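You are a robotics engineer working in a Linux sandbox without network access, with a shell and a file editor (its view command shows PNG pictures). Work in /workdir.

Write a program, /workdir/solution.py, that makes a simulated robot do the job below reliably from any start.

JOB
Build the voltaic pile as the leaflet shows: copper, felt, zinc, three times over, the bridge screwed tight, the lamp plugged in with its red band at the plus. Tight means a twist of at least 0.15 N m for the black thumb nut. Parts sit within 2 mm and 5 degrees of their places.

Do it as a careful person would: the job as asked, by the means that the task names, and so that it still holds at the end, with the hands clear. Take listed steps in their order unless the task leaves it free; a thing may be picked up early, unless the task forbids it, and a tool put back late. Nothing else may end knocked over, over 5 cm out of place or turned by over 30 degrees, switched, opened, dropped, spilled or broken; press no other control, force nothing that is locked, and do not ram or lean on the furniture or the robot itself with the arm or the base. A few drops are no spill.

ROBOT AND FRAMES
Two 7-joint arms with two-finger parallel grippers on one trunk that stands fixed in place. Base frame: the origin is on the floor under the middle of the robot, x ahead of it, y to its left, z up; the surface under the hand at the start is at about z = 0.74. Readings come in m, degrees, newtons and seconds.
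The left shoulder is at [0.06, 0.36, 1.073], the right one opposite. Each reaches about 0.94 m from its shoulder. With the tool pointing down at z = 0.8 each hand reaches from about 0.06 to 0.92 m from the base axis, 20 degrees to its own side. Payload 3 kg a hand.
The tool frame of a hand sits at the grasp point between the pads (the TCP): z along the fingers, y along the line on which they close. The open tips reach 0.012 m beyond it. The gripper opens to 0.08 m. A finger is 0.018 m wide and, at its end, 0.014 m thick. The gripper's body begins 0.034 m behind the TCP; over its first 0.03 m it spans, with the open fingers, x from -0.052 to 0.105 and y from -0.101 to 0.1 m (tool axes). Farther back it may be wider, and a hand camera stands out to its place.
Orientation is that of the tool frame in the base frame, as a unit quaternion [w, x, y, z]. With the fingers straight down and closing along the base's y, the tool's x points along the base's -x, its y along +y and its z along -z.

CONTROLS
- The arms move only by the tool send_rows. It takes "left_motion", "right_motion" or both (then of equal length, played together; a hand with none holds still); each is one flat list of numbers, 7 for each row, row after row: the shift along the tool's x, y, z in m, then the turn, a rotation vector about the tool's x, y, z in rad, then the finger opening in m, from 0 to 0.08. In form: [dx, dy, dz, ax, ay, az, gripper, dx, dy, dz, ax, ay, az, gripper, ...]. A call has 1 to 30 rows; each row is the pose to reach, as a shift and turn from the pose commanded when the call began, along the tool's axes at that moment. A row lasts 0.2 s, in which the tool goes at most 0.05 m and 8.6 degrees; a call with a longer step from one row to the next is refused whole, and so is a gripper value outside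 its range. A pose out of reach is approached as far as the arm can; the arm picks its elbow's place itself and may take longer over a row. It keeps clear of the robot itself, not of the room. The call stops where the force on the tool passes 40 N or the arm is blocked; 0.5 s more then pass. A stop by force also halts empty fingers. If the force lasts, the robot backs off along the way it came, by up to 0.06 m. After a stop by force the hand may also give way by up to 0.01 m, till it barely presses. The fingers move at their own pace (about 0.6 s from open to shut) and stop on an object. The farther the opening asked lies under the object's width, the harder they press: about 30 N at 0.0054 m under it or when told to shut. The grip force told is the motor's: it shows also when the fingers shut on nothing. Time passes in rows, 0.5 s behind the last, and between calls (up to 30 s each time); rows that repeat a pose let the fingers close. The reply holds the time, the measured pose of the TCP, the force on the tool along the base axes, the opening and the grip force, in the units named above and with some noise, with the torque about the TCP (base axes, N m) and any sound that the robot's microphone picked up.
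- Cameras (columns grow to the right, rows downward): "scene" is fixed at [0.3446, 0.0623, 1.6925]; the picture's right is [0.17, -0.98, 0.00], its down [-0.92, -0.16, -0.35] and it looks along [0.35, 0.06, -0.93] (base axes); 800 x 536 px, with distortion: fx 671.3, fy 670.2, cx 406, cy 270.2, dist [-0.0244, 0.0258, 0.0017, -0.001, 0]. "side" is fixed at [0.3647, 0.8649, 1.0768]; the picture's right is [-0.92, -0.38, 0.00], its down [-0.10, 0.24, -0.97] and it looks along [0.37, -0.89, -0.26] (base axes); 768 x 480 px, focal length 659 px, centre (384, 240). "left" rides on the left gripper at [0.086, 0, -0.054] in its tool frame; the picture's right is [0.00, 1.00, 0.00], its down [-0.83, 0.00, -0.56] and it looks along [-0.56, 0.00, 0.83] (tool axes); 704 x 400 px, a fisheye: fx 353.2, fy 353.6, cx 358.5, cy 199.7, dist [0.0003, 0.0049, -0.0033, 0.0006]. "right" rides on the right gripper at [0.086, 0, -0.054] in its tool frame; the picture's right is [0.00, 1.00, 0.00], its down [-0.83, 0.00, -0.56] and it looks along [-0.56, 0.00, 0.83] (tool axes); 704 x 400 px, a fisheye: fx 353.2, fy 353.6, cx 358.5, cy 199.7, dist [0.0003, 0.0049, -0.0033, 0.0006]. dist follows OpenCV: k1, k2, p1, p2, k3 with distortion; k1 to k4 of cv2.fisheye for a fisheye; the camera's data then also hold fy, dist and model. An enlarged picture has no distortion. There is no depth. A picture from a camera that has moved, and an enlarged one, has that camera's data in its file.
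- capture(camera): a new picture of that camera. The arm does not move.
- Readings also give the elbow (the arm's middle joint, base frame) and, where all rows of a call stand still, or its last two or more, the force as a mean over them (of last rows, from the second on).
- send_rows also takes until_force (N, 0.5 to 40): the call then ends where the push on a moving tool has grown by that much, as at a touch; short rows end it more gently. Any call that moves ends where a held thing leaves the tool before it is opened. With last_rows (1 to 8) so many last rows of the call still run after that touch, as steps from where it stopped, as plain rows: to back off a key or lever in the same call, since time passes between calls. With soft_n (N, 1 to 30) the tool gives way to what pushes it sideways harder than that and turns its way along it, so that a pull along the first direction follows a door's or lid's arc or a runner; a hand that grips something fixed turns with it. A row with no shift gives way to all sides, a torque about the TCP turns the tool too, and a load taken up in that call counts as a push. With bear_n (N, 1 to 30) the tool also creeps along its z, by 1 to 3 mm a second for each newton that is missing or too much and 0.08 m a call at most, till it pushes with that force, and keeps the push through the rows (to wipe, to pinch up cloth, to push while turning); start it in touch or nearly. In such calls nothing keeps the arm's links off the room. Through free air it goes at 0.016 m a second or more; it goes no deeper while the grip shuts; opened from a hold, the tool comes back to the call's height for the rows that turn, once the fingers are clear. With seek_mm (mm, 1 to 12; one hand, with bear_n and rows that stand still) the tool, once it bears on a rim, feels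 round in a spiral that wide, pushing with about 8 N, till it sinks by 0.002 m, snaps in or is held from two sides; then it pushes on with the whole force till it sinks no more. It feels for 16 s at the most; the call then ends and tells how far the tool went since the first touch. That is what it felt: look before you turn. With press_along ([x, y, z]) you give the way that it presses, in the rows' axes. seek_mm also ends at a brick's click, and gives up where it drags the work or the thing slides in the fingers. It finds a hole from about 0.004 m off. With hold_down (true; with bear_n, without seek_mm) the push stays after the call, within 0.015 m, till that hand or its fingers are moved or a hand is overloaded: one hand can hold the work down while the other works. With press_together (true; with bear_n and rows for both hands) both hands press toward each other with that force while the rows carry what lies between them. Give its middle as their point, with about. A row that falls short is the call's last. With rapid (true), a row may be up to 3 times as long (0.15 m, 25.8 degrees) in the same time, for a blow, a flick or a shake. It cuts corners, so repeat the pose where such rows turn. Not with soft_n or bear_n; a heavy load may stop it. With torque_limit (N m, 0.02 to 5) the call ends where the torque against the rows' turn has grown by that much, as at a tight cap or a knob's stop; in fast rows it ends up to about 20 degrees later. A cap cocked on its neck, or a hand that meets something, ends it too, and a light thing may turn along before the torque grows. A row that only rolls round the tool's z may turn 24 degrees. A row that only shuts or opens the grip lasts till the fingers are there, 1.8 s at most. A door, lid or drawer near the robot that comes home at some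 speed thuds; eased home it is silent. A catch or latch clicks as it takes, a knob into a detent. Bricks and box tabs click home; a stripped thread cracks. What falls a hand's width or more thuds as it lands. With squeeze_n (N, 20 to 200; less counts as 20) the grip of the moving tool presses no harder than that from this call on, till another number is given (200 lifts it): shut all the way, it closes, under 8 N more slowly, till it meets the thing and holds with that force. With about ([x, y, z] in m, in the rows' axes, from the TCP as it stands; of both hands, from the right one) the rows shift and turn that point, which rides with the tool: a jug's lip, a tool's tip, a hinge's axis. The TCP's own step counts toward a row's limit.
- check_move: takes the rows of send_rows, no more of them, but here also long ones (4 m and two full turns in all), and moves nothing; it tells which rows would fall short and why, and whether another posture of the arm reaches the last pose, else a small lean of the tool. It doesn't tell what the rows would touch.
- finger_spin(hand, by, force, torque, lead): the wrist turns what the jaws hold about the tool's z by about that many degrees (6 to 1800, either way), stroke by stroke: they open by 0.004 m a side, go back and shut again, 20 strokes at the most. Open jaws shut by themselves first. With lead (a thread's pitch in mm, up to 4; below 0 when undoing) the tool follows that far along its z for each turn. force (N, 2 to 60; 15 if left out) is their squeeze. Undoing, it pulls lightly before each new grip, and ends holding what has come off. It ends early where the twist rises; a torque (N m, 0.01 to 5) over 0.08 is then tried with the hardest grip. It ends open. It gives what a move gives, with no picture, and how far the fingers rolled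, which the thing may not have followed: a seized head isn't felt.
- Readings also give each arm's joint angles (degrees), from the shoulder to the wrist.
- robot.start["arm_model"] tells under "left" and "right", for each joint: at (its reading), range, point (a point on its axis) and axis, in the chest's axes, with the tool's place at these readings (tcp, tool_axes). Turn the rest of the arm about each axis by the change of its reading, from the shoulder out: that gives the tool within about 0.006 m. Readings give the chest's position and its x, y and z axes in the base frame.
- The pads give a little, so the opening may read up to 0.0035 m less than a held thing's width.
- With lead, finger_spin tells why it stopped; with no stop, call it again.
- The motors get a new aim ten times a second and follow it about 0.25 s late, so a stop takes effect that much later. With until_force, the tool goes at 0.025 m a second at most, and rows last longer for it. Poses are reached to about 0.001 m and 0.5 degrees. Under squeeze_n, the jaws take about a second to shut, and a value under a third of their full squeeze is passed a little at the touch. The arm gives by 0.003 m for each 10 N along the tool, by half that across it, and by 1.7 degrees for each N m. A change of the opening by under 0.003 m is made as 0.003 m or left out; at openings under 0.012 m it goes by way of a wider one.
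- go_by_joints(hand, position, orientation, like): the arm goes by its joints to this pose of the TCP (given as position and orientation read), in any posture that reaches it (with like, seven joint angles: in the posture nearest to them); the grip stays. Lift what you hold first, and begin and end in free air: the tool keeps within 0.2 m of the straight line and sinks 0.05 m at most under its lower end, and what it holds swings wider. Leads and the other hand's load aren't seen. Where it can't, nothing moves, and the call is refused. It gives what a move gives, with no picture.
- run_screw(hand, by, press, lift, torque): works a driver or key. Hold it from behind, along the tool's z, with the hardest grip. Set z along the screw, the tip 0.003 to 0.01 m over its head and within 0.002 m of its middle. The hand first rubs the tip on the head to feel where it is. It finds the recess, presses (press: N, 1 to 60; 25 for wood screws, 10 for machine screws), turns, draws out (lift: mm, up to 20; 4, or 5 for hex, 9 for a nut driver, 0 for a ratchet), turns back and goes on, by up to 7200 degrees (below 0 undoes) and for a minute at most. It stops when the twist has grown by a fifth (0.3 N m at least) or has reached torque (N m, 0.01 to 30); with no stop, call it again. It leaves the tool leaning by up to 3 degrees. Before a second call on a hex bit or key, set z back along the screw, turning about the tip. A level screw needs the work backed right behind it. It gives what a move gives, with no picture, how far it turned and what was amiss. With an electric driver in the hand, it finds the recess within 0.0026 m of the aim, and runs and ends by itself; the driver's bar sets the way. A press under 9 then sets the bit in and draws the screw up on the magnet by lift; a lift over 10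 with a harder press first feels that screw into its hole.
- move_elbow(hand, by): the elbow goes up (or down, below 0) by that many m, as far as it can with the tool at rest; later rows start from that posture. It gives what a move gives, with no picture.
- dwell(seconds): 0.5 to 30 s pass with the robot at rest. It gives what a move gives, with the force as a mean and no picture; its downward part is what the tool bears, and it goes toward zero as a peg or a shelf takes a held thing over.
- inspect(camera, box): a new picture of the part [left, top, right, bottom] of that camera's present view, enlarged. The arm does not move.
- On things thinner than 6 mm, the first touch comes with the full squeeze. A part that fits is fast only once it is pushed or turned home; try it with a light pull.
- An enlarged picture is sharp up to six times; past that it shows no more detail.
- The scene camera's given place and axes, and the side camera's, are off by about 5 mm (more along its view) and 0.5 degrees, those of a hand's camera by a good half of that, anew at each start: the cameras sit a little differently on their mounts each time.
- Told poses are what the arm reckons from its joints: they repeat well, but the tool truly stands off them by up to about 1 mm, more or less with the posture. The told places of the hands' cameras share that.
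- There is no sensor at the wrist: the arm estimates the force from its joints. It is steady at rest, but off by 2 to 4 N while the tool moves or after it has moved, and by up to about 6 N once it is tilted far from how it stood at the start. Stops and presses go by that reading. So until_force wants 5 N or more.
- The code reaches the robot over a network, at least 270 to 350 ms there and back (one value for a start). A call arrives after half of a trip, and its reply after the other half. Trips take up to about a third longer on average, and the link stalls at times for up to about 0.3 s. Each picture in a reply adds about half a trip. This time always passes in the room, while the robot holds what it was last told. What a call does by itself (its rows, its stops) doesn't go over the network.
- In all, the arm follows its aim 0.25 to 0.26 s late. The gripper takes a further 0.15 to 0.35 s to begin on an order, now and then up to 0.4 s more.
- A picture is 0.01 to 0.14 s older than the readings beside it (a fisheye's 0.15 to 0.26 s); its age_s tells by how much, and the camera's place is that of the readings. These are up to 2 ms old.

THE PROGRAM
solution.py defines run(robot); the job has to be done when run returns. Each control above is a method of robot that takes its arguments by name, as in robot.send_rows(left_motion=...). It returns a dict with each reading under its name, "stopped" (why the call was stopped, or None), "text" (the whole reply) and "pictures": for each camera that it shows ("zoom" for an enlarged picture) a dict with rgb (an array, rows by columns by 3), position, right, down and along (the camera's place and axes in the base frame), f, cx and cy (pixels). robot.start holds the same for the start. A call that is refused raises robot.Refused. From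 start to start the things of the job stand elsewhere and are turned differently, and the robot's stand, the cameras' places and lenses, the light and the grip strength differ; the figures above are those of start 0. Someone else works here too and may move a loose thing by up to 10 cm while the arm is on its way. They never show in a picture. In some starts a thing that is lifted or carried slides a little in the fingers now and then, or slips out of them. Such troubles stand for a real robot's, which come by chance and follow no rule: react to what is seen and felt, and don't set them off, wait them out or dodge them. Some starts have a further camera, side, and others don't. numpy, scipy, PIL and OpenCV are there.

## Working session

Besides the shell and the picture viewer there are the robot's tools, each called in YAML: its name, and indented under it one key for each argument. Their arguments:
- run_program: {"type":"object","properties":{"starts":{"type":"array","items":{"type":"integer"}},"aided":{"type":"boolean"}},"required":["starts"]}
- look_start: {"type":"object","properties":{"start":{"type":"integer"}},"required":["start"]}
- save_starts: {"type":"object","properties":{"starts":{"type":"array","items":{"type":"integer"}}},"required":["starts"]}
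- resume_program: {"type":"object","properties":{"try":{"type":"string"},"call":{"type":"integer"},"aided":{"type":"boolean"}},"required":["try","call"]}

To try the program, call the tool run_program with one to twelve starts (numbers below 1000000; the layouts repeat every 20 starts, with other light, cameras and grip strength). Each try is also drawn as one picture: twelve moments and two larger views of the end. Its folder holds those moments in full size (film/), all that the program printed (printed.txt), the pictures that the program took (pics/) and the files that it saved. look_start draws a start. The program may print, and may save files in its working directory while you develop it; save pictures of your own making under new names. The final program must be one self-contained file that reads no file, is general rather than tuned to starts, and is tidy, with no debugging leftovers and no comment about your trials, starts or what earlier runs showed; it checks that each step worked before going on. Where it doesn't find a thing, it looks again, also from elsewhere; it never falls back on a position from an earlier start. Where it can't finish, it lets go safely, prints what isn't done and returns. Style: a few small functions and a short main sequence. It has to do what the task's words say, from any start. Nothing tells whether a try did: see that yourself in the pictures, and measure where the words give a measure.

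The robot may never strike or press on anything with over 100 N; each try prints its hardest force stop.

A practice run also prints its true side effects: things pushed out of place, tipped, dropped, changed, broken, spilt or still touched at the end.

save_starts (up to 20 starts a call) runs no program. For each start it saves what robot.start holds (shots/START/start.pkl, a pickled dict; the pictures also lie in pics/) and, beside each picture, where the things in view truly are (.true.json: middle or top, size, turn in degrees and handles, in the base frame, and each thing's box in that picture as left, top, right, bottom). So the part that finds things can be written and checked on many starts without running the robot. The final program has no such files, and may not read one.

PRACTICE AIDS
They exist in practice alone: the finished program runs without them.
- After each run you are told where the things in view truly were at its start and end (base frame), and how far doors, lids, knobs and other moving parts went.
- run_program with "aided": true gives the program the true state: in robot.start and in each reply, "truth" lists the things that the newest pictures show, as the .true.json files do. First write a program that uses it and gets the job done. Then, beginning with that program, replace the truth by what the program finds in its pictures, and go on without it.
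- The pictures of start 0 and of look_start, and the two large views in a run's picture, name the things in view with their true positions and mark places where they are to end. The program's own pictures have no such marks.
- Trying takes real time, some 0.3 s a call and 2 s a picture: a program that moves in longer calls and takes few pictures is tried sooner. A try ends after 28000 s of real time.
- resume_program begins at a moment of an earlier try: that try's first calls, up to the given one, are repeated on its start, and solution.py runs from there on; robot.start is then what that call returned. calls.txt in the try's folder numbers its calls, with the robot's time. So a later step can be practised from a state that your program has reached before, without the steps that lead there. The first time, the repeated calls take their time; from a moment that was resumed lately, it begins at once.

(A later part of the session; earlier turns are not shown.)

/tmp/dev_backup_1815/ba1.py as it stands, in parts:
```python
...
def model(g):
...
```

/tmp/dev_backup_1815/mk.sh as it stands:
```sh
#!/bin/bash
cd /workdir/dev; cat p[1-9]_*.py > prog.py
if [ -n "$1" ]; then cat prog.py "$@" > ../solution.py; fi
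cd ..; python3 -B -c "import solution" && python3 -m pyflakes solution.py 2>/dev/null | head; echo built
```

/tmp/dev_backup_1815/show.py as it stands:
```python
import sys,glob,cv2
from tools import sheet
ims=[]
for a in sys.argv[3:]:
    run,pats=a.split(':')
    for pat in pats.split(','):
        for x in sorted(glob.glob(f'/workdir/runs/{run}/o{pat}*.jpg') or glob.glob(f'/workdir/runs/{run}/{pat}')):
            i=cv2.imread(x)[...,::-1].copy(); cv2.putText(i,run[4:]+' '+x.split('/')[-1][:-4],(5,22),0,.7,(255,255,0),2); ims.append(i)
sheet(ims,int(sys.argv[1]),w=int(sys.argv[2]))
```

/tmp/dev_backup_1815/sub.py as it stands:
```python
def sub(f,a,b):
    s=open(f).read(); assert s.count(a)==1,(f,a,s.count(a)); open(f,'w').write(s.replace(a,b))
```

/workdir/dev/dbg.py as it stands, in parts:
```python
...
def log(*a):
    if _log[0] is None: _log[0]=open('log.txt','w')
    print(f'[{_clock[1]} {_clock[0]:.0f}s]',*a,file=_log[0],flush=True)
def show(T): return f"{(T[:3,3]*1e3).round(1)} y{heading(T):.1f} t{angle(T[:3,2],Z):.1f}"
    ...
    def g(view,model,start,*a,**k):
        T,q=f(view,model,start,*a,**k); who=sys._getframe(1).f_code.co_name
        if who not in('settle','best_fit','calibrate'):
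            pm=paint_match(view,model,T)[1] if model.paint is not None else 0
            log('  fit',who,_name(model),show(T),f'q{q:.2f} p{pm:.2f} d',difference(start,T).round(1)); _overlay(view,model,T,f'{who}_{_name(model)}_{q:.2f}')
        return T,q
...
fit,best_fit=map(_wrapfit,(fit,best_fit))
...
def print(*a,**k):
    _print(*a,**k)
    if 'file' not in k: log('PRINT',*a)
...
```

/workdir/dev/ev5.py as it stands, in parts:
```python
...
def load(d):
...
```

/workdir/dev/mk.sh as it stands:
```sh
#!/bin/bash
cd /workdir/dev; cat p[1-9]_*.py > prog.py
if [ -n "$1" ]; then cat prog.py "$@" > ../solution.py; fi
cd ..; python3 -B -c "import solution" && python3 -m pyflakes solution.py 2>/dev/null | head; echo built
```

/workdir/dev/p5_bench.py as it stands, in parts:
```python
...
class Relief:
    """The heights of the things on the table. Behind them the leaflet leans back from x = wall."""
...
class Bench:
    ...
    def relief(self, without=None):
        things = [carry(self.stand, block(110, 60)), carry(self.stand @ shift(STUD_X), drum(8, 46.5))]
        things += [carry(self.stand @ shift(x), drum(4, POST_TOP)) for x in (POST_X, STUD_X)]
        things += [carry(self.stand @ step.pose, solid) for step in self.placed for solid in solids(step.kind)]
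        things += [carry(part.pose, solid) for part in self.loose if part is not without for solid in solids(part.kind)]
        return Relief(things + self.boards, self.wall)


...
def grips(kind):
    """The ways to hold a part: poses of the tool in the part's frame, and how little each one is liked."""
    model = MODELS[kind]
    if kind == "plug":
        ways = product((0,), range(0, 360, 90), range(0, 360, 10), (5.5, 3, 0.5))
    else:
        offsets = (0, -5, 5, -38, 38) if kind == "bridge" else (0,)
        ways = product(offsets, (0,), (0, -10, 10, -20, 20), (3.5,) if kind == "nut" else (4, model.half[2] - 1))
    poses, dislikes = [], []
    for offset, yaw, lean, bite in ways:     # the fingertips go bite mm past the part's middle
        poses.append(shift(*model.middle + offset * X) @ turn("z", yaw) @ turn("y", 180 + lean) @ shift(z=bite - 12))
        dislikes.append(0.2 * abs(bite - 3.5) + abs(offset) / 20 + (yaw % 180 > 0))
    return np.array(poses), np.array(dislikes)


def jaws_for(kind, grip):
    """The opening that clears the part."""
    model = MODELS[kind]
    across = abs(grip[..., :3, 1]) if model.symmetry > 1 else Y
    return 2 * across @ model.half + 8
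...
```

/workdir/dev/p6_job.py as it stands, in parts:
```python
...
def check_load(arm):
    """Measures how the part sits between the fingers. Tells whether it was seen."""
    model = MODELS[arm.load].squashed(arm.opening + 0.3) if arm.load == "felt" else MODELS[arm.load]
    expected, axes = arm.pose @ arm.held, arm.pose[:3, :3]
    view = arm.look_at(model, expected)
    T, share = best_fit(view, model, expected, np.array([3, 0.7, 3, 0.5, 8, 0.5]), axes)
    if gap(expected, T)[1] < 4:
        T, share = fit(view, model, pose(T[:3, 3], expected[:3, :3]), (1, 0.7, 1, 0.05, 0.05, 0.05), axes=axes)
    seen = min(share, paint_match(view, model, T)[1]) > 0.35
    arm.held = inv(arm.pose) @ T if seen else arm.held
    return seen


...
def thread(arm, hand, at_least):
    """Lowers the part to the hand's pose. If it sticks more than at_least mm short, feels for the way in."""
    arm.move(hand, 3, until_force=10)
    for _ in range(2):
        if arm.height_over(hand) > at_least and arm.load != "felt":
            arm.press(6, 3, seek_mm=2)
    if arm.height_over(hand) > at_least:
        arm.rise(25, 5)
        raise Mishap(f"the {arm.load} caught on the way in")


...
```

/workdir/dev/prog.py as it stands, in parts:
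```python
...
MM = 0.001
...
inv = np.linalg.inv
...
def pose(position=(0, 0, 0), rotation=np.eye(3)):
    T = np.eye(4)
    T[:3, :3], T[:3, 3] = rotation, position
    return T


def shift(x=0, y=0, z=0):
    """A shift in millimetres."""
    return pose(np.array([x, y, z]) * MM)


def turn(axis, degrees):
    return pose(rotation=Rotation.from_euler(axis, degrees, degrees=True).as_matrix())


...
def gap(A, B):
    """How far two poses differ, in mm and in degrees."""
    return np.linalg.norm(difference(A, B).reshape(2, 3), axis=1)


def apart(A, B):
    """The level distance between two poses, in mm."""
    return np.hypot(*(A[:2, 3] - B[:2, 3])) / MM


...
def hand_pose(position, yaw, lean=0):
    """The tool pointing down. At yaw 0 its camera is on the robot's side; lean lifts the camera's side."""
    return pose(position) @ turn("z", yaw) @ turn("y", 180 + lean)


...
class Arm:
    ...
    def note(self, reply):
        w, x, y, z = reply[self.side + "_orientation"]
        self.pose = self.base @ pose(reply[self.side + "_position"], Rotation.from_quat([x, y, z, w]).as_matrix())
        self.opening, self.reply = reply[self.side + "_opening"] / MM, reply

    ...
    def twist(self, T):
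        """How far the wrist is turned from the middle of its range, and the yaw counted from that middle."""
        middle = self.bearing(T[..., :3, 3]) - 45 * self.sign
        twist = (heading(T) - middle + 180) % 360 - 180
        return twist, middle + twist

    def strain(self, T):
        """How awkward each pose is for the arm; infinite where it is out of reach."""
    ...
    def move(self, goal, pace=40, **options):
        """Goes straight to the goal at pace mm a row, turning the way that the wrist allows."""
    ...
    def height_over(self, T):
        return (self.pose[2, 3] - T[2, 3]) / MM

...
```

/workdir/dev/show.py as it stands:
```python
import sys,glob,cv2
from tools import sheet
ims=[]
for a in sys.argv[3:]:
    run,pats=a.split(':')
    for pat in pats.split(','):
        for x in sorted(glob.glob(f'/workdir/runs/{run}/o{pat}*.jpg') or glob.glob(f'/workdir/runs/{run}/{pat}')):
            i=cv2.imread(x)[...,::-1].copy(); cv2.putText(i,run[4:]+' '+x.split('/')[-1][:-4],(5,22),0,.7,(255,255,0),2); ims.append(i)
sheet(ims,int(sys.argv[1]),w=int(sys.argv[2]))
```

View /workdir/v/a.png

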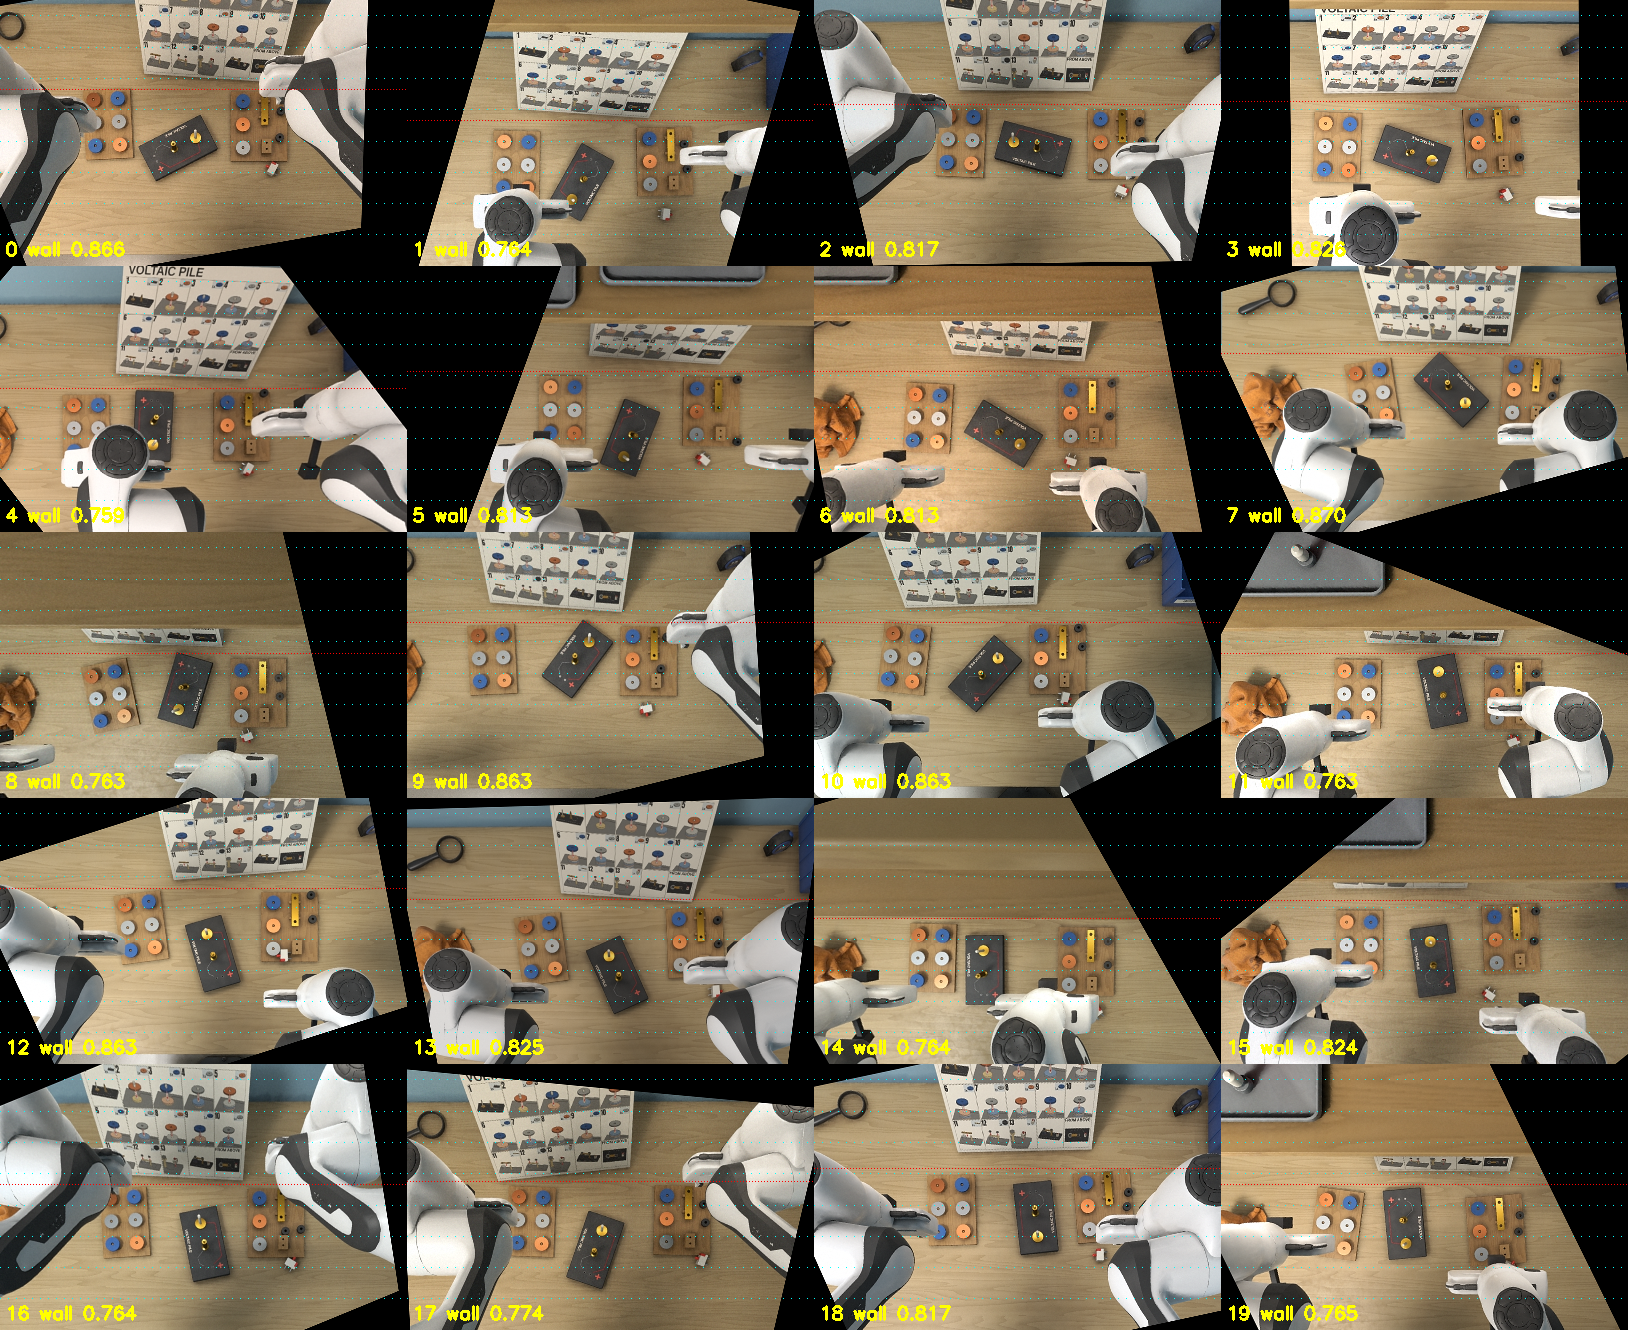

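```bash
cd /workdir; grep -h -B1 "left the tool" runs/*/log.txt | cut -c1-170 | head -40; grep -c "left the tool" runs/*/log.txt | grep -v ":0"
```

```text
[90 165s] L close_on<pick_up [668.8 388.6 767.3] F [-2.2, 0.0, 1.0] o 53.0 0.1 {'until_force': 8}    E387
[91 166s] L grip<close_on [668.8 388.6 767.3] F [-2.3, 0.2, 1.2] o 37.4 22.0  stopped in row 2 (left hand): the held thing left the tool; the commanded pose is now the me
--
[102 187s] L close_on<pick_up [814.5 319.5 767.4] F [-2.2, -0.8, 0.4] o 52.0 0.0 {'until_force': 8}    E357
[103 189s] L grip<close_on [814.5 319.5 767.3] F [-1.7, -0.1, 0.8] o 37.8 22.1  stopped in row 2 (left hand): the held thing left the tool; the commanded pose is now the 
--
[113 208s] L close_on<pick_up [668.2 389.6 767. ] F [-0.3, -1.2, 0.7] o 52.0 0.0 {'until_force': 8}    E375
[114 210s] L grip<close_on [668.2 389.2 767. ] F [-0.4, -2.0, 0.4] o 37.1 21.0  stopped in row 2 (left hand): the held thing left the tool; the commanded pose is now the 
--
[124 228s] L close_on<pick_up [814.9 318.6 767.8] F [-0.4, -1.0, -0.9] o 52.0 0.0 {'until_force': 8}    E346
[125 230s] L grip<close_on [814.9 318.5 767.8] F [-0.5, -1.0, -0.9] o 37.1 20.4  stopped in row 2 (left hand): the held thing left the tool; the commanded pose is now the
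--
[135 249s] L close_on<pick_up [668.3 389.8 767.9] F [-1.3, -2.9, 1.5] o 52.0 0.1 {'until_force': 8}    E407
[136 250s] L grip<close_on [668.4 389.8 767.9] F [-1.2, -2.9, 1.6] o 37.2 21.0  stopped in row 2 (left hand): the held thing left the tool; the commanded pose is now the 
--
[146 270s] L close_on<pick_up [814.3 318.2 767.8] F [-2.7, -1.4, -0.6] o 52.0 0.1 {'until_force': 8}    E338
[147 272s] L grip<close_on [814.3 318.4 767.2] F [-0.6, -0.6, -0.3] o 37.1 20.1  stopped in row 2 (left hand): the held thing left the tool; the commanded pose is now the
--
[157 290s] L close_on<pick_up [667.7 388.9 767.6] F [-2.3, -1.4, 0.3] o 52.0 0.0 {'until_force': 8}    E360
[158 292s] L grip<close_on [667.8 388.8 767.6] F [-2.3, -1.5, 0.3] o 37.1 20.7  stopped in row 2 (left hand): the held thing left the tool; the commanded pose is now the 
--
[169 315s] R close_on<pick_up [806.3 -71.8 767.1] F [-0.7, -0.1, 1.0] o 52.0 0.0 {'until_force': 8}    E-250
[170 317s] R grip<close_on [806.3 -71.8 767.1] F [-0.7, -0.2, 1.2] o 38.2 23.7  stopped in row 2 (right hand): the held thing left the tool; the commanded pose is now the
--
[165 334s] L grip<close_on [657.3 274.7 767.2] F [-0.4, -0.8, -1.4] o 42.0 2.9     E311
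[166 335s] L close_on<pick_up [656.7 274.6 770.3] F [1.3, -1.1, -1.0] o 37.1 21.9  stopped in row 1 (left hand): the held thing left the tool; the commanded pose is now t
--
[272 535s] R travel<hover [ 688.2 -351.   855. ] F [-0.9, -0.2, -1.3] o 24.7 34.4     E-358
[273 537s] R travel<hover [ 687.4 -220.4  860.1] F [0.1, -0.8, -0.1] o 0.0 24.2  stopped in row 5 (right hand): the held thing left the tool; the commanded pose is now th
--
[155 322s] STOP felt seat [541.7   7.  820.4] y84.5 t179.8
[156 324s] R travel<hover [ 757.2 -221.5  852.6] F [0.4, 1.4, 1.1] o 29.0 0.0  stopped in row 6 (right hand): the held thing left the tool; the commanded pose is now the 
--
[230 491s] L travel<hover [663.3 -23.6 852.5] F [-0.9, -0.6, 0.8] o 42.3 35.8     E232
[231 493s] L travel<hover [734.  111.4 869.2] F [-2.0, -1.3, 0.5] o 32.4 0.1  stopped in row 8 (left hand): the held thing left the tool; the commanded pose is now the me
runs/027_start0/log.txt:8
runs/029_start12/log.txt:1
runs/029_start2/log.txt:1
runs/032_start5/log.txt:1
runs/034_start10/log.txt:1
```

```bash
cd /workdir/dev; cp -r /workdir/dev /tmp/dev_backup_2000; cat > e.py <<'E'
from sub import sub
sub('p6_job.py','''    if gap(expected, T)[1] < 4:
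        T, share = fit(view, model, pose(T[:3, 3], expected[:3, :3]), (1, 0.7, 1, 0.05, 0.05, 0.05), axes=axes)
''','''    unturned = fit(view, model, pose(T[:3, 3], expected[:3, :3]), (1, 0.7, 1, 0.05, 0.05, 0.05), axes=axes)
    if gap(expected, T)[1] < 4 and unturned[1] > share - 0.05:
        T, share = unturned
''')
sub('p6_job.py','''        if arm.height_over(hand) > at_least and arm.load != "felt":''','''        if arm.height_over(hand) > at_least:''')
sub('p5_bench.py','''    if kind == "plug":
        ways = product((0,), range(0, 360, 90), range(0, 360, 10), (5.5, 3, 0.5))
    else:
        offsets = (0, -5, 5, -38, 38) if kind == "bridge" else (0,)
        ways = product(offsets, (0,), (0, -10, 10, -20, 20), (3.5,) if kind == "nut" else (4, model.half[2] - 1))
    poses, dislikes = [], []
    for offset, yaw, lean, bite in ways:     # the fingertips go bite mm past the part's middle
        poses.append(shift(*model.middle + offset * X) @ turn("z", yaw) @ turn("y", 180 + lean) @ shift(z=bite - 12))
        dislikes.append(0.2 * abs(bite - 3.5) + abs(offset) / 20 + (yaw % 180 > 0))
    return np.array(poses), np.array(dislikes)
''','''    offsets = (0, -5, 5, -38, 38) if kind == "bridge" else (0,)
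    yaws, leans = (range(0, 360, 90), range(0, 360, 10)) if kind == "plug" else ((0,), range(-40, 50, 10))
    poses, dislikes = [], []
    for offset, yaw, lean in product(offsets, yaws, leans):
        # The fingertips go bite mm past the part's middle. Off the table a leaning hand takes it with their corners.
        sin, cos = np.sin(np.radians(lean)), np.cos(np.radians(lean))
        bites = [(5.5, 0), (3, 0), (0.5, 0)] if kind == "plug" else [
            (3.5 if kind == "nut" else 4, 0), (min(3.5, (model.half[2] - 1 - 4 * abs(sin)) / cos), 5 * np.sign(lean))]
        for bite, aside in bites:
            poses.append(shift(*model.middle + offset * X) @ turn("z", yaw) @ turn("y", 180 + lean) @ shift(aside, 0, bite - 12))
            dislikes.append(0.2 * abs(bite - 3.5) + abs(aside) / 5 + abs(offset) / 20 + (yaw % 180 > 0))
    return np.array(poses), np.array(dislikes)
''')
sub('p5_bench.py','''        return Relief(things + self.boards, self.wall)''','''        wall = max([self.wall] + [part.pose[0, 3] + 0.022 for part in [*self.loose, without] if part])
        return Relief(things + self.boards, wall)''')
E
python3 e.py; cat > drop.py <<'E'

# ==== drop injection
DROP_STEPS=set(range(1,14))
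_st={'step':0,'done':set(),'rng':None}
_inst2=install
def install(b,step):
    _st['step']=len(b.placed)+1
    if _st['rng'] is None: _st['rng']=np.random.default_rng(int(abs(b.stand[0,3])*1e7))
    return _inst2(b,step)
_send=Arm.send
def _send2(self,poses,start,**o):
    s=_st['step']
    if self.load and s in DROP_STEPS and s not in _st['done'] and not o and apart(poses[-1],start)>50:
        _st['done'].add(s); n=len(poses); k=int(_st['rng'].integers(0,max(1,n-3))); poses=list(poses[:k+2])
        steps=inv(start)@np.array(poses); g=np.full(len(steps),0.); g[k:]=(self.opening+5)*MM
        rows=np.column_stack([steps[:,:3,3],Rotation.from_matrix(steps[:,:3,:3]).as_rotvec(),g])
        self.note(self.robot.send_rows(**{self.side+'_motion':rows.ravel().tolist()}))
        log('DROP',self.load,show(self.pose)); self.note(self.robot.dwell(seconds=1))
        return _send(self,[self.pose]*2,self.pose)
    return _send(self,poses,start,**o)
Arm.send=_send2
E
./mk.sh dbg.py
```

```text
built
```

run_program:
  starts: [13,10,16,17]

```text
start 13: the program ran to its end; ended at 1198 s after 381 calls; force stops 0; side effects: none; picture: runs/035_start13/film.png
truly, at the start (base frame, m): pile stand middle [0.594, 0.029, 0.78], turned -156.0 degrees; copper disc middle [0.747, 0.318, 0.759], turned -83.0 degrees; felt disc middle [0.604, 0.299, 0.76], turned -83.0 degrees; zinc disc middle [0.623, -0.17, 0.759], turned -88.0 degrees; copper disc middle [0.614, 0.224, 0.759], turned -83.0 degrees; felt disc middle [0.767, -0.166, 0.76], turned -88.0 degrees; zinc disc middle [0.685, 0.233, 0.759], turned -83.0 degrees; copper disc middle [0.695, -0.168, 0.759], turned -88.0 degrees; felt disc middle [0.757, 0.243, 0.76], turned -83.0 degrees; zinc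 disc middle [0.675, 0.309, 0.759], turned -83.0 degrees; brass bridge middle [0.747, -0.235, 0.759], turned 2.0 degrees; black thumb nut middle [0.764, -0.288, 0.755], turned -88.0 degrees; black thumb nut middle [0.689, -0.29, 0.755], turned -88.0 degrees; lamp plug middle [0.54, -0.282, 0.75], turned -86.0 degrees; disc board middle [0.68, 0.271, 0.75], turned -83.0 degrees; fittings board middle [0.697, -0.221, 0.753], turned -88.0 degrees
truly, at the end (base frame, m): pile stand middle [0.594, 0.029, 0.78], turned -157.0 degrees; copper disc middle [0.65, 0.053, 0.795], turned -97.0 degrees; felt disc middle [0.65, 0.053, 0.772], turned -100.0 degrees; zinc disc middle [0.651, 0.054, 0.777], turned -66.0 degrees; copper disc middle [0.65, 0.053, 0.767], turned -91.0 degrees; felt disc middle [0.651, 0.053, 0.8], turned -62.0 degrees; zinc disc middle [0.651, 0.053, 0.804], turned -97.0 degrees; copper disc middle [0.651, 0.053, 0.781], turned -62.0 degrees; felt disc middle [0.651, 0.054, 0.786], turned -96.0 degrees; zinc disc middle [0.651, 0.054, 0.791], turned -101.0 degrees; brass bridge middle [0.617, 0.039, 0.809], turned 23.0 degrees; black thumb nut middle [0.651, 0.054, 0.818], turned 13.0 degrees; black thumb nut middle [0.583, 0.024, 0.818], turned 71.0 degrees; lamp plug middle [0.522, -0.002, 0.771], turned -157.0 degrees; orange t-shirt middle [0.639, 0.597, 0.771], its own corners (two of the hem, then the upper outer ends) [[0.671, 0.608, 0.749], [0.645, 0.615, 0.741], [0.581, 0.683, 0.741], [0.666, 0.497, 0.742]], the middle of its top edge [0.595, 0.58, 0.742], 21% lying open; disc board middle [0.68, 0.271, 0.75], turned -83.0 degrees
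Step 13: the plug is no longer where it was.
The pile is built.

start 10: the program ran to its end; ended at 1138 s after 366 calls; force stops 0; side effects: none; picture: runs/035_start10/film.png
truly, at the start (base frame, m): pile stand middle [0.688, 0.154, 0.78], turned 138.0 degrees; copper disc middle [0.813, 0.442, 0.759], turned -96.0 degrees; felt disc middle [0.67, 0.458, 0.76], turned -96.0 degrees; zinc disc middle [0.663, -0.022, 0.759], turned -90.0 degrees; copper disc middle [0.661, 0.382, 0.759], turned -96.0 degrees; felt disc middle [0.807, -0.022, 0.76], turned -90.0 degrees; zinc disc middle [0.733, 0.375, 0.759], turned -96.0 degrees; copper disc middle [0.735, -0.022, 0.759], turned -90.0 degrees; felt disc middle [0.805, 0.367, 0.76], turned -96.0 degrees; zinc disc middle [0.741, 0.45, 0.759], turned -96.0 degrees; brass bridge middle [0.785, -0.09, 0.759], turned 0.0 degrees; black thumb nut middle [0.772, -0.151, 0.755], turned 29.0 degrees; black thumb nut middle [0.831, -0.139, 0.755], turned 109.0 degrees; lamp plug middle [0.612, -0.097, 0.755], turned 180.0 degrees; disc board middle [0.737, 0.412, 0.75], turned -96.0 degrees; fittings board middle [0.735, -0.075, 0.753], turned -90.0 degrees
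truly, at the end (base frame, m): pile stand middle [0.688, 0.154, 0.78], turned 138.0 degrees; copper disc middle [0.733, 0.113, 0.767], turned -130.0 degrees; felt disc middle [0.733, 0.113, 0.785], turned -125.0 degrees; zinc disc middle [0.733, 0.113, 0.79], turned -89.0 degrees; copper disc middle [0.734, 0.113, 0.794], turned -120.0 degrees; felt disc middle [0.734, 0.113, 0.799], turned -71.0 degrees; zinc disc middle [0.733, 0.113, 0.777], turned -123.0 degrees; copper disc middle [0.734, 0.112, 0.78], turned -79.0 degrees; felt disc middle [0.734, 0.113, 0.772], turned -120.0 degrees; zinc disc middle [0.734, 0.112, 0.804], turned -125.0 degrees; brass bridge middle [0.707, 0.137, 0.809], turned 139.0 degrees; black thumb nut middle [0.734, 0.113, 0.817], turned 76.0 degrees; black thumb nut middle [0.679, 0.162, 0.818], turned 1.0 degrees; lamp plug middle [0.612, -0.097, 0.755], turned 180.0 degrees; disc board middle [0.737, 0.412, 0.75], turned -96.0 degrees
Step 11: the nut is no longer where it was.
Step 13: no hand can take the plug where it lies.
Step 13: no hand can take the plug where it lies.
Step 13: no hand can take the plug where it lies.
Step 13: no hand can take the plug where it lies.
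Step 13: no hand can take the plug where it lies.
Step 13: no hand can take the plug where it lies.
Step 13: no hand can take the plug where it lies.
Step 13: no hand can take the plug where it lies.
Step 13: no hand can take the plug where it lies.
Step 13: no hand can take the plug where it lies.
Giving up: the plug wouldn't go on.
Not done: plug.

start 16: the program ran to its end; ended at 1179 s after 398 calls; force stops 1, the hardest at 40 N; side effects: none; picture: runs/035_start16/film.png
truly, at the start (base frame, m): pile stand middle [0.567, 0.051, 0.78], turned -169.0 degrees; copper disc middle [0.709, 0.348, 0.759], turned -87.0 degrees; felt disc middle [0.566, 0.34, 0.76], turned -87.0 degrees; zinc disc middle [0.563, -0.122, 0.759], turned -90.0 degrees; copper disc middle [0.57, 0.264, 0.759], turned -87.0 degrees; felt disc middle [0.707, -0.122, 0.76], turned -90.0 degrees; zinc disc middle [0.642, 0.268, 0.759], turned -87.0 degrees; copper disc middle [0.635, -0.122, 0.759], turned -90.0 degrees; felt disc middle [0.714, 0.272, 0.76], turned -87.0 degrees; zinc disc middle [0.637, 0.344, 0.759], turned -87.0 degrees; brass bridge middle [0.685, -0.19, 0.759], turned 0.0 degrees; black thumb nut middle [0.61, -0.252, 0.755], turned 47.0 degrees; black thumb nut middle [0.604, -0.203, 0.755], turned -45.0 degrees; lamp plug middle [0.504, -0.221, 0.754], turned 149.0 degrees; fittings board middle [0.635, -0.175, 0.753], turned -90.0 degrees; disc board middle [0.64, 0.306, 0.75], turned -87.0 degrees
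truly, at the end (base frame, m): pile stand middle [0.567, 0.051, 0.78], turned -169.0 degrees; copper disc middle [0.627, 0.063, 0.795], turned -114.0 degrees; felt disc middle [0.627, 0.063, 0.772], turned -112.0 degrees; zinc disc middle [0.627, 0.063, 0.791], turned -83.0 degrees; copper disc middle [0.627, 0.063, 0.781], turned -115.0 degrees; felt disc middle [0.627, 0.063, 0.8], turned -50.0 degrees; zinc disc middle [0.627, 0.064, 0.804], turned -107.0 degrees; copper disc middle [0.627, 0.063, 0.767], turned -77.0 degrees; felt disc middle [0.627, 0.063, 0.786], turned -127.0 degrees; zinc disc middle [0.627, 0.063, 0.777], turned -122.0 degrees; brass bridge middle [0.591, 0.056, 0.809], turned 11.0 degrees; black thumb nut middle [0.627, 0.063, 0.818], turned 146.0 degrees; black thumb nut middle [0.555, 0.049, 0.818], turned -178.0 degrees; lamp plug middle [0.49, 0.035, 0.771], turned -169.0 degrees; orange t-shirt middle [0.589, 0.647, 0.771], its own corners (two of the hem, then the upper outer ends) [[0.621, 0.658, 0.749], [0.595, 0.665, 0.741], [0.531, 0.733, 0.741], [0.616, 0.547, 0.742]], the middle of its top edge [0.545, 0.63, 0.742], 21% lying open; disc board middle [0.64, 0.306, 0.75], turned -87.0 degrees
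Step 1: the part slipped out of the fingers.
The pile is built.

start 17: the program ran to its end; ended at 53 s after 33 calls; force stops 0; side effects: none; picture: runs/035_start17/film.png
truly, at the start (base frame, m): pile stand middle [0.552, 0.097, 0.78], turned 161.0 degrees; copper disc middle [0.718, 0.335, 0.759], turned -92.0 degrees; felt disc middle [0.574, 0.341, 0.76], turned -92.0 degrees; zinc disc middle [0.576, -0.125, 0.759], turned -91.0 degrees; copper disc middle [0.571, 0.265, 0.759], turned -92.0 degrees; felt disc middle [0.719, -0.128, 0.76], turned -91.0 degrees; zinc disc middle [0.643, 0.262, 0.759], turned -92.0 degrees; copper disc middle [0.648, -0.127, 0.759], turned -91.0 degrees; felt disc middle [0.715, 0.259, 0.76], turned -92.0 degrees; zinc disc middle [0.646, 0.338, 0.759], turned -92.0 degrees; brass bridge middle [0.696, -0.195, 0.759], turned -1.0 degrees; black thumb nut middle [0.693, -0.243, 0.755], turned 46.0 degrees; black thumb nut middle [0.635, -0.248, 0.755], turned -91.0 degrees; lamp plug middle [0.52, -0.238, 0.755], turned 179.0 degrees; fittings board middle [0.647, -0.18, 0.753], turned -91.0 degrees; disc board middle [0.645, 0.3, 0.75], turned -92.0 degrees
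truly, at the end (base frame, m): pile stand middle [0.552, 0.097, 0.78], turned 161.0 degrees; copper disc middle [0.718, 0.335, 0.759], turned -92.0 degrees; felt disc middle [0.574, 0.341, 0.76], turned -92.0 degrees; zinc disc middle [0.576, -0.125, 0.759], turned -91.0 degrees; copper disc middle [0.571, 0.265, 0.759], turned -92.0 degrees; felt disc middle [0.719, -0.128, 0.76], turned -91.0 degrees; zinc disc middle [0.643, 0.262, 0.759], turned -92.0 degrees; copper disc middle [0.648, -0.127, 0.759], turned -91.0 degrees; felt disc middle [0.715, 0.259, 0.76], turned -92.0 degrees; zinc disc middle [0.646, 0.338, 0.759], turned -92.0 degrees; brass bridge middle [0.696, -0.195, 0.759], turned -1.0 degrees; black thumb nut middle [0.693, -0.243, 0.755], turned 46.0 degrees; black thumb nut middle [0.635, -0.248, 0.755], turned -91.0 degrees; lamp plug middle [0.52, -0.238, 0.755], turned 179.0 degrees; disc board middle [0.645, 0.3, 0.75], turned -92.0 degrees; voltaic pile leaflet middle [0.891, 0.204, 0.873], turned -84.0 degrees
Trying again: the left hand didn't get where it was sent.
Trying again: the left hand didn't get where it was sent.
Giving up: the left hand didn't get where it was sent.
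Not done: copper, felt, zinc, copper, felt, zinc, copper, felt, zinc, bridge, nut, nut, plug.
```

```bash
cd /workdir; cat runs/035_start17/log.txt | cut -c1-260; sed -n 1,30p runs/034_start14/log.txt | cut -c1-260
```

```text
[1 3s] R travel<park [ 379.8 -380.1  999.7] F [-0.6, 0.0, 1.4] o 79.9 0.2     E-374
[2 6s] L travel<watch [501.9 187.5 938.5] F [1.3, -0.6, 1.8] o 79.9 0.1     E321
[4 9s] L travel<watch [678.9  65.1 956.4] F [1.1, -1.6, 0.8] o 79.9 0.0     E253
[6 9s]   fit find_stand stand [551.7  99.8 758.8] y160.8 t0.3 q1.00 p0.76 d [ 0.4  0.2 -1.2 -0.2  0.1  0.1]
[7 14s] L travel<watch [538.7 114.7 924.6] F [-0.4, -0.3, 0.8] o 79.9 0.0     E312
[9 17s] L travel<watch [555.  109.7 904.2] F [-0.7, -1.0, 0.6] o 79.9 0.2     E316
[11 22s] L travel<watch [595.1  51.4 908.5] F [2.1, -1.6, 1.3] o 79.9 0.0     E234
[13 24s] L travel<watch [523.6  97.3 893.3] F [-0.8, -0.1, 0.1] o 79.9 0.0     E304
[14 29s] L travel<watch [452.5 142.1 878.6] F [-2.9, -2.7, 0.7] o 79.9 0.1     E121
[15 31s] L lift_elbow<travel [453.  142.2 878.6] F [-3.2, -0.9, 1.6] o 79.9 0.1 {'by': 0.3}    E241
[16 33s] L travel<watch [440.8 150.  875. ] F [-3.6, -1.6, 0.1] o 79.9 0.0     E203
[18 35s] L lift_elbow<travel [440.8 150.  875. ] F [-3.6, -1.7, 0.0] o 79.9 0.1 {'by': 0.3}    E203
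[19 38s] L travel<watch [516.3 131.4 884.7] F [-1.4, -1.2, 0.5] o 79.9 0.1     E276
[20 39s] L travel<watch [516.  131.8 883.3] F [-0.9, -1.3, 0.8] o 79.9 0.0     E276
[21 40s] L travel<watch [516.  131.8 883.3] F [-1.0, -1.3, 0.8] o 79.9 0.1     E276
[22 41s] L travel<watch [516.2 131.7 883.3] F [-0.5, -0.9, 1.5] o 79.9 0.0     E276
[23 42s] L travel<watch [516.3 131.9 882.3] F [-0.6, -1.8, 2.3] o 79.9 0.0     E277
[23 42s] PRINT Trying again: the left hand didn't get where it was sent.
[24 43s] L travel<watch [517.3 131.6 882.4] F [-0.4, -1.8, 2.7] o 79.9 0.0     E277
[25 44s] L travel<watch [518.3 131.6 883.3] F [-0.9, -1.5, 2.8] o 79.9 0.1     E278
[26 45s] L travel<watch [519.3 131.4 883. ] F [-1.1, -2.0, 2.9] o 79.9 0.1     E278
[27 46s] L travel<watch [519.  131.5 883.2] F [-2.0, -1.9, 2.9] o 79.9 0.0     E278
[27 46s] PRINT Trying again: the left hand didn't get where it was sent.
[28 47s] L travel<watch [520.9 131.3 883.5] F [-1.9, -1.9, 2.2] o 79.9 0.0     E278
[29 48s] L travel<watch [521.5 132.4 883.3] F [-1.6, -1.2, 2.6] o 79.9 0.2     E281
[30 49s] L travel<watch [522.1 132.1 883.5] F [-1.7, -1.2, 2.4] o 79.9 0.0     E281
[31 50s] L travel<watch [522.6 131.8 883.7] F [-1.7, -1.2, 2.0] o 79.9 0.1     E281
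[31 50s] PRINT Giving up: the left hand didn't get where it was sent.
[32 52s] L travel<park [499.6 180.3 900.4] F [-2.1, -0.5, 0.5] o 79.9 0.0     E317
[33 53s] L travel<park [486.6 205.4 908. ] F [-2.9, -1.3, 1.2] o 79.9 0.1     E337
[33 53s] PRINT Not done: copper, felt, zinc, copper, felt, zinc, copper, felt, zinc, bridge, nut, nut, plug.
[33 53s] cpu 0.77384993
[1 3s] R travel<park [ 380.4 -380.  1000.1] F [2.8, -0.7, -0.2] o 80.0 0.1     E-395
[2 6s] L travel<watch [502.6 186.8 937.8] F [-0.5, -0.4, 2.2] o 80.0 0.0     E319
[4 9s] L travel<watch [679.4  65.1 959. ] F [-0.3, -0.6, 1.0] o 80.0 0.1     E253
[6 9s]   fit find_stand stand [603.6 144.6 760.2] y-178.8 t0.5 q0.99 p0.80 d [ 0.4  0.7  0.2 -0.5  0.  -0. ]
[7 13s] L travel<watch [589.4 157.2 926.5] F [0.0, 0.3, 0.9] o 80.0 0.0     E319
[9 17s] L travel<watch [605.3 154.4 905.9] F [-0.7, -0.1, 0.4] o 80.0 0.0     E329
[11 21s] L travel<watch [652.1 100.  909.5] F [-0.7, 0.3, 1.2] o 80.0 0.1     E245
[13 24s] L travel<watch [582.2 134.9 895. ] F [-0.6, -0.9, 1.2] o 80.0 0.1     E308
[14 26s] L travel<watch [511.6 169.9 880.5] F [-0.2, 0.6, 0.9] o 80.0 0.1     E323
[15 27s] L travel<watch [503.2 174.4 878.7] F [-1.4, -1.1, 1.3] o 80.0 0.1     E312
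[16 28s] L travel<watch [503.2 174.1 879. ] F [-1.4, -1.0, 0.6] o 80.0 0.1     E312
[16 28s] PRINT Trying again: the left hand didn't get where it was sent.
[17 30s] L travel<watch [620.9 101.9 932.3] F [-1.3, -0.7, 0.9] o 80.0 0.0     E270
[18 32s] L travel<watch [679.4  66.1 958.8] F [0.9, -0.2, 3.0] o 80.0 0.0     E230
[20 32s]   fit find_stand stand [603.6 144.8 760.4] y-178.9 t0.6 q0.99 p0.81 d [ 0.4  0.7  0.4 -0.6  0.1 -0.1]
[21 36s] L travel<watch [588.7 156.6 927.1] F [0.3, -0.1, -0.2] o 80.0 0.0     E297
[23 40s] L travel<watch [605.5 154.4 906.6] F [-0.2, -0.5, 2.6] o 80.0 0.0     E302
[25 44s] L travel<watch [652.2 101.3 909.2] F [-1.2, 0.6, 1.3] o 80.0 0.0     E222
[27 46s] L travel<watch [576.9 138.1 893.8] F [-2.3, -0.3, 0.5] o 80.0 0.1     E286
[28 50s] L travel<watch [500.9 176.6 878.3] F [-2.1, -0.8, 0.8] o 80.0 0.1     E113
[29 52s] L lift_elbow<travel [501.1 176.  877.5] F [-3.2, -0.2, 0.9] o 80.0 0.0 {'by': 0.3}    E231
[30 54s] L travel<watch [488.4 182.3 874.8] F [-2.4, -0.2, 0.2] o 80.0 0.1     E204
[32 56s] L lift_elbow<travel [488.4 182.3 874.8] F [-2.3, -0.3, 0.2] o 80.0 0.1 {'by': 0.3}    E204
[33 58s] L travel<watch [564.6 172.7 884.8] F [-0.2, 0.3, 1.0] o 80.0 0.0     E146
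[34 60s] L lift_elbow<travel [565.  173.1 884.3] F [0.2, 0.5, 0.4] o 80.0 0.1 {'by': 0.3}    E241
[35 62s] L travel<watch [640.9 163.2 893.6] F [-1.5, -0.7, 1.5] o 80.0 0.1     E216
[36 64s] L lift_elbow<travel [641.1 163.6 893.7] F [1.4, 0.8, 1.9] o 80.0 0.0 {'by': 0.3}    E273
[37 66s] L travel<watch [654.1 161.5 895.5] F [-0.9, 0.4, 2.0] o 80.0 0.0     E275
[39 70s] L travel<park [ 378.9  438.8 1000.4] F [0.6, -0.7, 2.6] o 80.0 0.0     E415
[40 73s] R travel<watch [ 501.1 -187.5  938.5] F [1.8, -2.8, -0.4] o 80.0 0.1     E-314
```

```bash
cd /workdir; grep -n -E "plug|holder" runs/035_start10/log.txt | head -20 | cut -c1-200; grep -n -B12 -A12 -E "force on the tool passed|passed 40|blocked|40 N" runs/035_start16/log.txt | cut -c1-230 | head -60; cd dev; python3 show.py 2 600 035_start10:$(grep -m1 "scan plug" ../runs/035_start10/log.txt | sed 's/^\[\([0-9]*\).*/\1/' | xargs printf "%03d"),$(grep "scan plug" ../runs/035_start10/log.txt | tail -1| sed 's/^\[\([0-9]*\).*/\1/' | xargs printf "%03d")
```

```text
32:[49 78s]   fit scan plug [614.4 -86.3 755.3] y77.2 t93.2 q0.57 p0.85 d [ 0.2 -0.1  0.  -0.3  1.8 -0.1]
34:[52 92s]   fit scan plug [614.3 -87.8 755.3] y77.3 t93.3 q0.76 p0.92 d [ 0.4  0.2 -0.8  0.1 -0.  -0.3]
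50:[73 148s]   fit check_holder holder [666.6 -94.8 764.8] y89.5 t0.0 q0.99 p0.00 d [ 0.8  0.2 -0.7 -0.   0.  -0.2]
353:[337 1052s] ==== step 13 plug
354:[337 1052s] PRINT Step 13: no hand can take the plug where it lies.
357:[341 1060s]   fit scan plug [612.7 -87.1 752.1] y77.4 t94.2 q0.66 p1.00 d [ 1.1  0.3  1.6  2.5 -8.6 -1. ]
358:[341 1060s] PRINT Step 13: no hand can take the plug where it lies.
360:[344 1068s]   fit scan plug [612.9 -87.  752.6] y77.3 t94.1 q0.57 p1.00 d [ 1.   0.2  2.2  2.5 -8.2 -1.5]
361:[344 1068s] PRINT Step 13: no hand can take the plug where it lies.
363:[347 1077s]   fit scan plug [612.9 -87.  752.1] y77.3 t94.2 q0.65 p1.00 d [ 1.4  0.5  0.5  4.7 -7.4 -0.3]
364:[347 1077s] PRINT Step 13: no hand can take the plug where it lies.
366:[350 1085s]   fit scan plug [612.8 -87.2 752.4] y77.4 t93.8 q0.62 p1.00 d [-0.   0.8  2.9  6.3 -1.9  0.7]
367:[350 1085s] PRINT Step 13: no hand can take the plug where it lies.
369:[353 1093s]   fit scan plug [612.2 -87.5 758.4] y77.4 t90.0 q0.55 p0.88 d [ 0.5 -0.2  8.   0.   0.  -1.7]
370:[353 1093s] PRINT Step 13: no hand can take the plug where it lies.
372:[356 1102s]   fit scan plug [613.  -87.  752.6] y77.4 t94.1 q0.57 p1.00 d [ 1.   0.3  2.1  2.4 -8.7 -1.5]
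373:[356 1102s] PRINT Step 13: no hand can take the plug where it lies.
375:[359 1110s]   fit scan plug [611.9 -87.2 750.4] y78.6 t90.0 q0.54 p0.87 d [ 0.7  0.3 -2.1  1.4 -2.4  1.2]
376:[359 1110s] PRINT Step 13: no hand can take the plug where it lies.
378:[362 1119s]   fit scan plug [612.7 -87.2 752.7] y77.4 t94.0 q0.59 p1.00 d [ 0.9  0.2  2.2  2.4 -8.4 -1.8]
399-[382 1147s] L grip<close_on [ 567.1 -195.2  786.1] F [-0.8, 1.9, 0.2] o 35.2 44.5     E157
400-[383 1150s] L close_on<pick_up [ 567.6 -195.9  805.6] F [0.8, 0.1, -3.5] o 35.2 43.9     E159
401-[383 1150s] STOP plug seat [491.2  35.4 780.4] y-168.7 t179.9
402-[384 1152s] L travel<hover [ 566.8 -196.   874.9] F [-2.2, 0.9, -1.5] o 35.2 44.0     E169
403-[385 1156s] L travel<hover [491.2  35.7 875. ] F [0.0, -1.3, -1.6] o 35.2 44.4     E313
404-[386 1158s] L travel<hover [491.4  35.2 829.5] F [-1.2, 1.0, -0.8] o 35.2 44.2     E308
405-[387 1158s]   fit check_load plug [490.3  35.4 808.9] y-168.9 t0.7 q0.75 p0.92 d [-0.6  0.4 -0.   0.2 -1.  -0.2]
406-[387 1158s]   fit check_load plug [490.1  35.3 808.8] y-168.7 t0.5 q0.77 p0.92 d [-0.3 -0.1 -0.  -0.  -0.  -0. ]
407-[388 1158s]   fit check_stand stand [566.5  51.6 760. ] y-168.2 t0.2 q0.90 p0.62 d [-0.8  0.9 -0.  -0.   0.   0.5]
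408-[389 1162s] L approach<plug_in [491.1  35.4 809.9] F [-0.2, 1.1, 0.8] o 35.2 44.1 {'until_force': 12}    E303
409-[390 1164s] L approach<plug_in [491.9  35.8 797.9] F [-0.4, -1.7, -0.2] o 35.2 44.1 {'until_force': 12}    E301
410-[391 1166s] L thread<plug_in [490.8  35.4 785.8] F [-0.1, 0.5, -2.2] o 35.2 43.9 {'until_force': 10} stopped in row 7 (left hand): the force on the tool changed by as much as was asked; the commanded pose now li   E298
411:[392 1168s] L press<plug_in [490.8  35.3 779.9] F [-1.8, -1.2, -0.7] o 35.2 44.3 {'bear_n': 28, 'soft_n': 4} stopped in row 4 (left hand): the force on the tool passed its limit at 40 N (the readings are from after the  snap  
412-[393 1169s] L grip<let_go [490.9  35.3 779.9] F [-1.9, -0.8, 0.0] o 45.3 0.0     E296
413-[394 1171s] L is_seated<attempt [491.   35.  845.6] F [0.8, 0.1, -2.9] o 45.3 0.0     E311
414-[395 1171s]   fit is_seated plug [490.1  35.4 759.7] y-168.5 t1.4 q0.75 p0.93 d [-0.1 -0.3 -0.5 -0.2  1.2 -0.3]
415-[396 1173s] L travel<park [490.8  34.9 852.5] F [-0.4, 1.5, -2.3] o 45.3 0.0     E312
416-[397 1175s] L lift_elbow<travel [490.7  34.7 852.6] F [-0.7, 1.5, -1.7] o 45.3 0.0 {'by': 0.3}    E291
417-[398 1179s] L travel<park [ 379.6  440.8 1000.6] F [0.0, -0.5, -0.1] o 45.3 0.1     E306
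418-[398 1179s] PRINT The pile is built.
419-[398 1179s] cpu 65.733931
```

View /workdir/v/a.png

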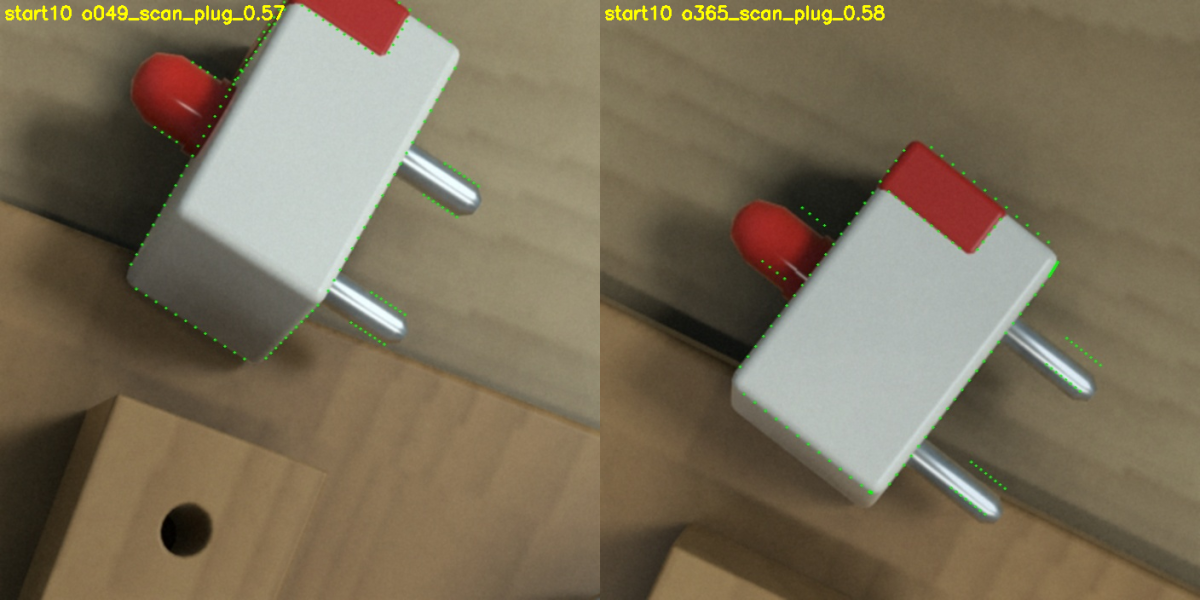

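```bash
cd /workdir/dev; cat x7.py | head -30; cat > x8.py <<'E'

def run(robot):
    s=robot.start
    print(s['left_joint angles'], s['left_position'], s['left_orientation'], s['text'][:600])
    try: print([j['range'] for j in s['arm_model']['left']['joints']])
    except Exception as e: print('no model',e)
    arm=Arm.__new__(Arm); arm.robot,arm.side,arm.sign=robot,'left',1; arm.shoulder=np.array([.06,.36,1.073]); arm.base=np.eye(4); arm.jaws=80; arm.load=None; arm.note(s)
    print(show(arm.pose), arm.strain(arm.pose), arm.twist(arm.pose))
    goal=hand_pose((.679,.065,.956),-25,20)
    for i in range(2):
        arm.move(goal); print(show(arm.pose), arm.reply['left_joint angles'], arm.reply['text'][:900])
E
./mk.sh dbg.py x8.py; python3 - <<'E'
import pickle
s=pickle.load(open('/workdir/shots/17/start.pkl','rb')); print(s['arm_model']['left']); print(s['left_joint angles'], s['right_joint angles'])
E
```

```text
def bare(robot,side):
    a=Arm.__new__(Arm); a.robot,a.side,a.sign=robot,side,1 if side=='left' else -1
    a.shoulder=np.array([.06,.36*a.sign,1.073]); a.base,a.fix,a.wood=np.eye(4),np.eye(4),None
    a.load=a.held=None; a.note(robot.start); a.jaws=0
    return a
def run(robot):
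    a=bare(robot,'right')
    def tell(w): print(w,show(a.pose),'o%.1f'%a.opening,a.reply['right_ft_force'],a.reply['right_ft_torque'],(a.reply['stopped'] or '')[:60],a.reply.get('heard',''))
    tell('start')
    a.press(28,12,soft_n=4); tell('soft')
    a.note(robot.dwell(seconds=1)); tell('dwell')
    a.press(30,12,soft_n=4); tell('soft')
    a.let_go(); a.rise(50)
built
{'at': [0.19, -9.46, 0.04, 130.81, 0.01, 58.61, 0.25], 'range': [[-164.0, 164.0], [-99.0, 99.0], [-164.0, 164.0], [6.0, 174.0], [-164.0, 164.0], [-33.0, 179.0], [-209.0, 119.0]], 'point': [[0.06, 0.36, 0.0], [0.06, 0.36, 0.0], [0.0081, 0.3602, 0.3117], [0.0895, 0.3598, 0.3253], [0.4603, 0.3584, 0.1959], [0.4603, 0.3584, 0.1959], [0.5484, 0.358, 0.089]], 'axis': [[0.0, 0.0, -1.0], [0.0033, 1.0, 0.0], [0.1643, -0.0005, -0.9864], [0.0041, 1.0, 0.0001], [-0.854, 0.0034, 0.5203], [0.004, 1.0, 0.0], [-0.0007, 0.0, 1.0]], 'slides': [False, False, False, False, False, False, False], 'tcp': [0.5485, 0.358, -0.011], 'tool_axes': [[-1.0, -0.0004, -0.0007], [-0.0004, 1.0, 0.0], [0.0007, 0.0, -1.0]]}
[0.2, -9.5, 0.0, 130.8, 0.0, 58.6, 0.3] [11.0, 17.3, 4.5, 106.7, -1.6, 56.1, 16.2]
```

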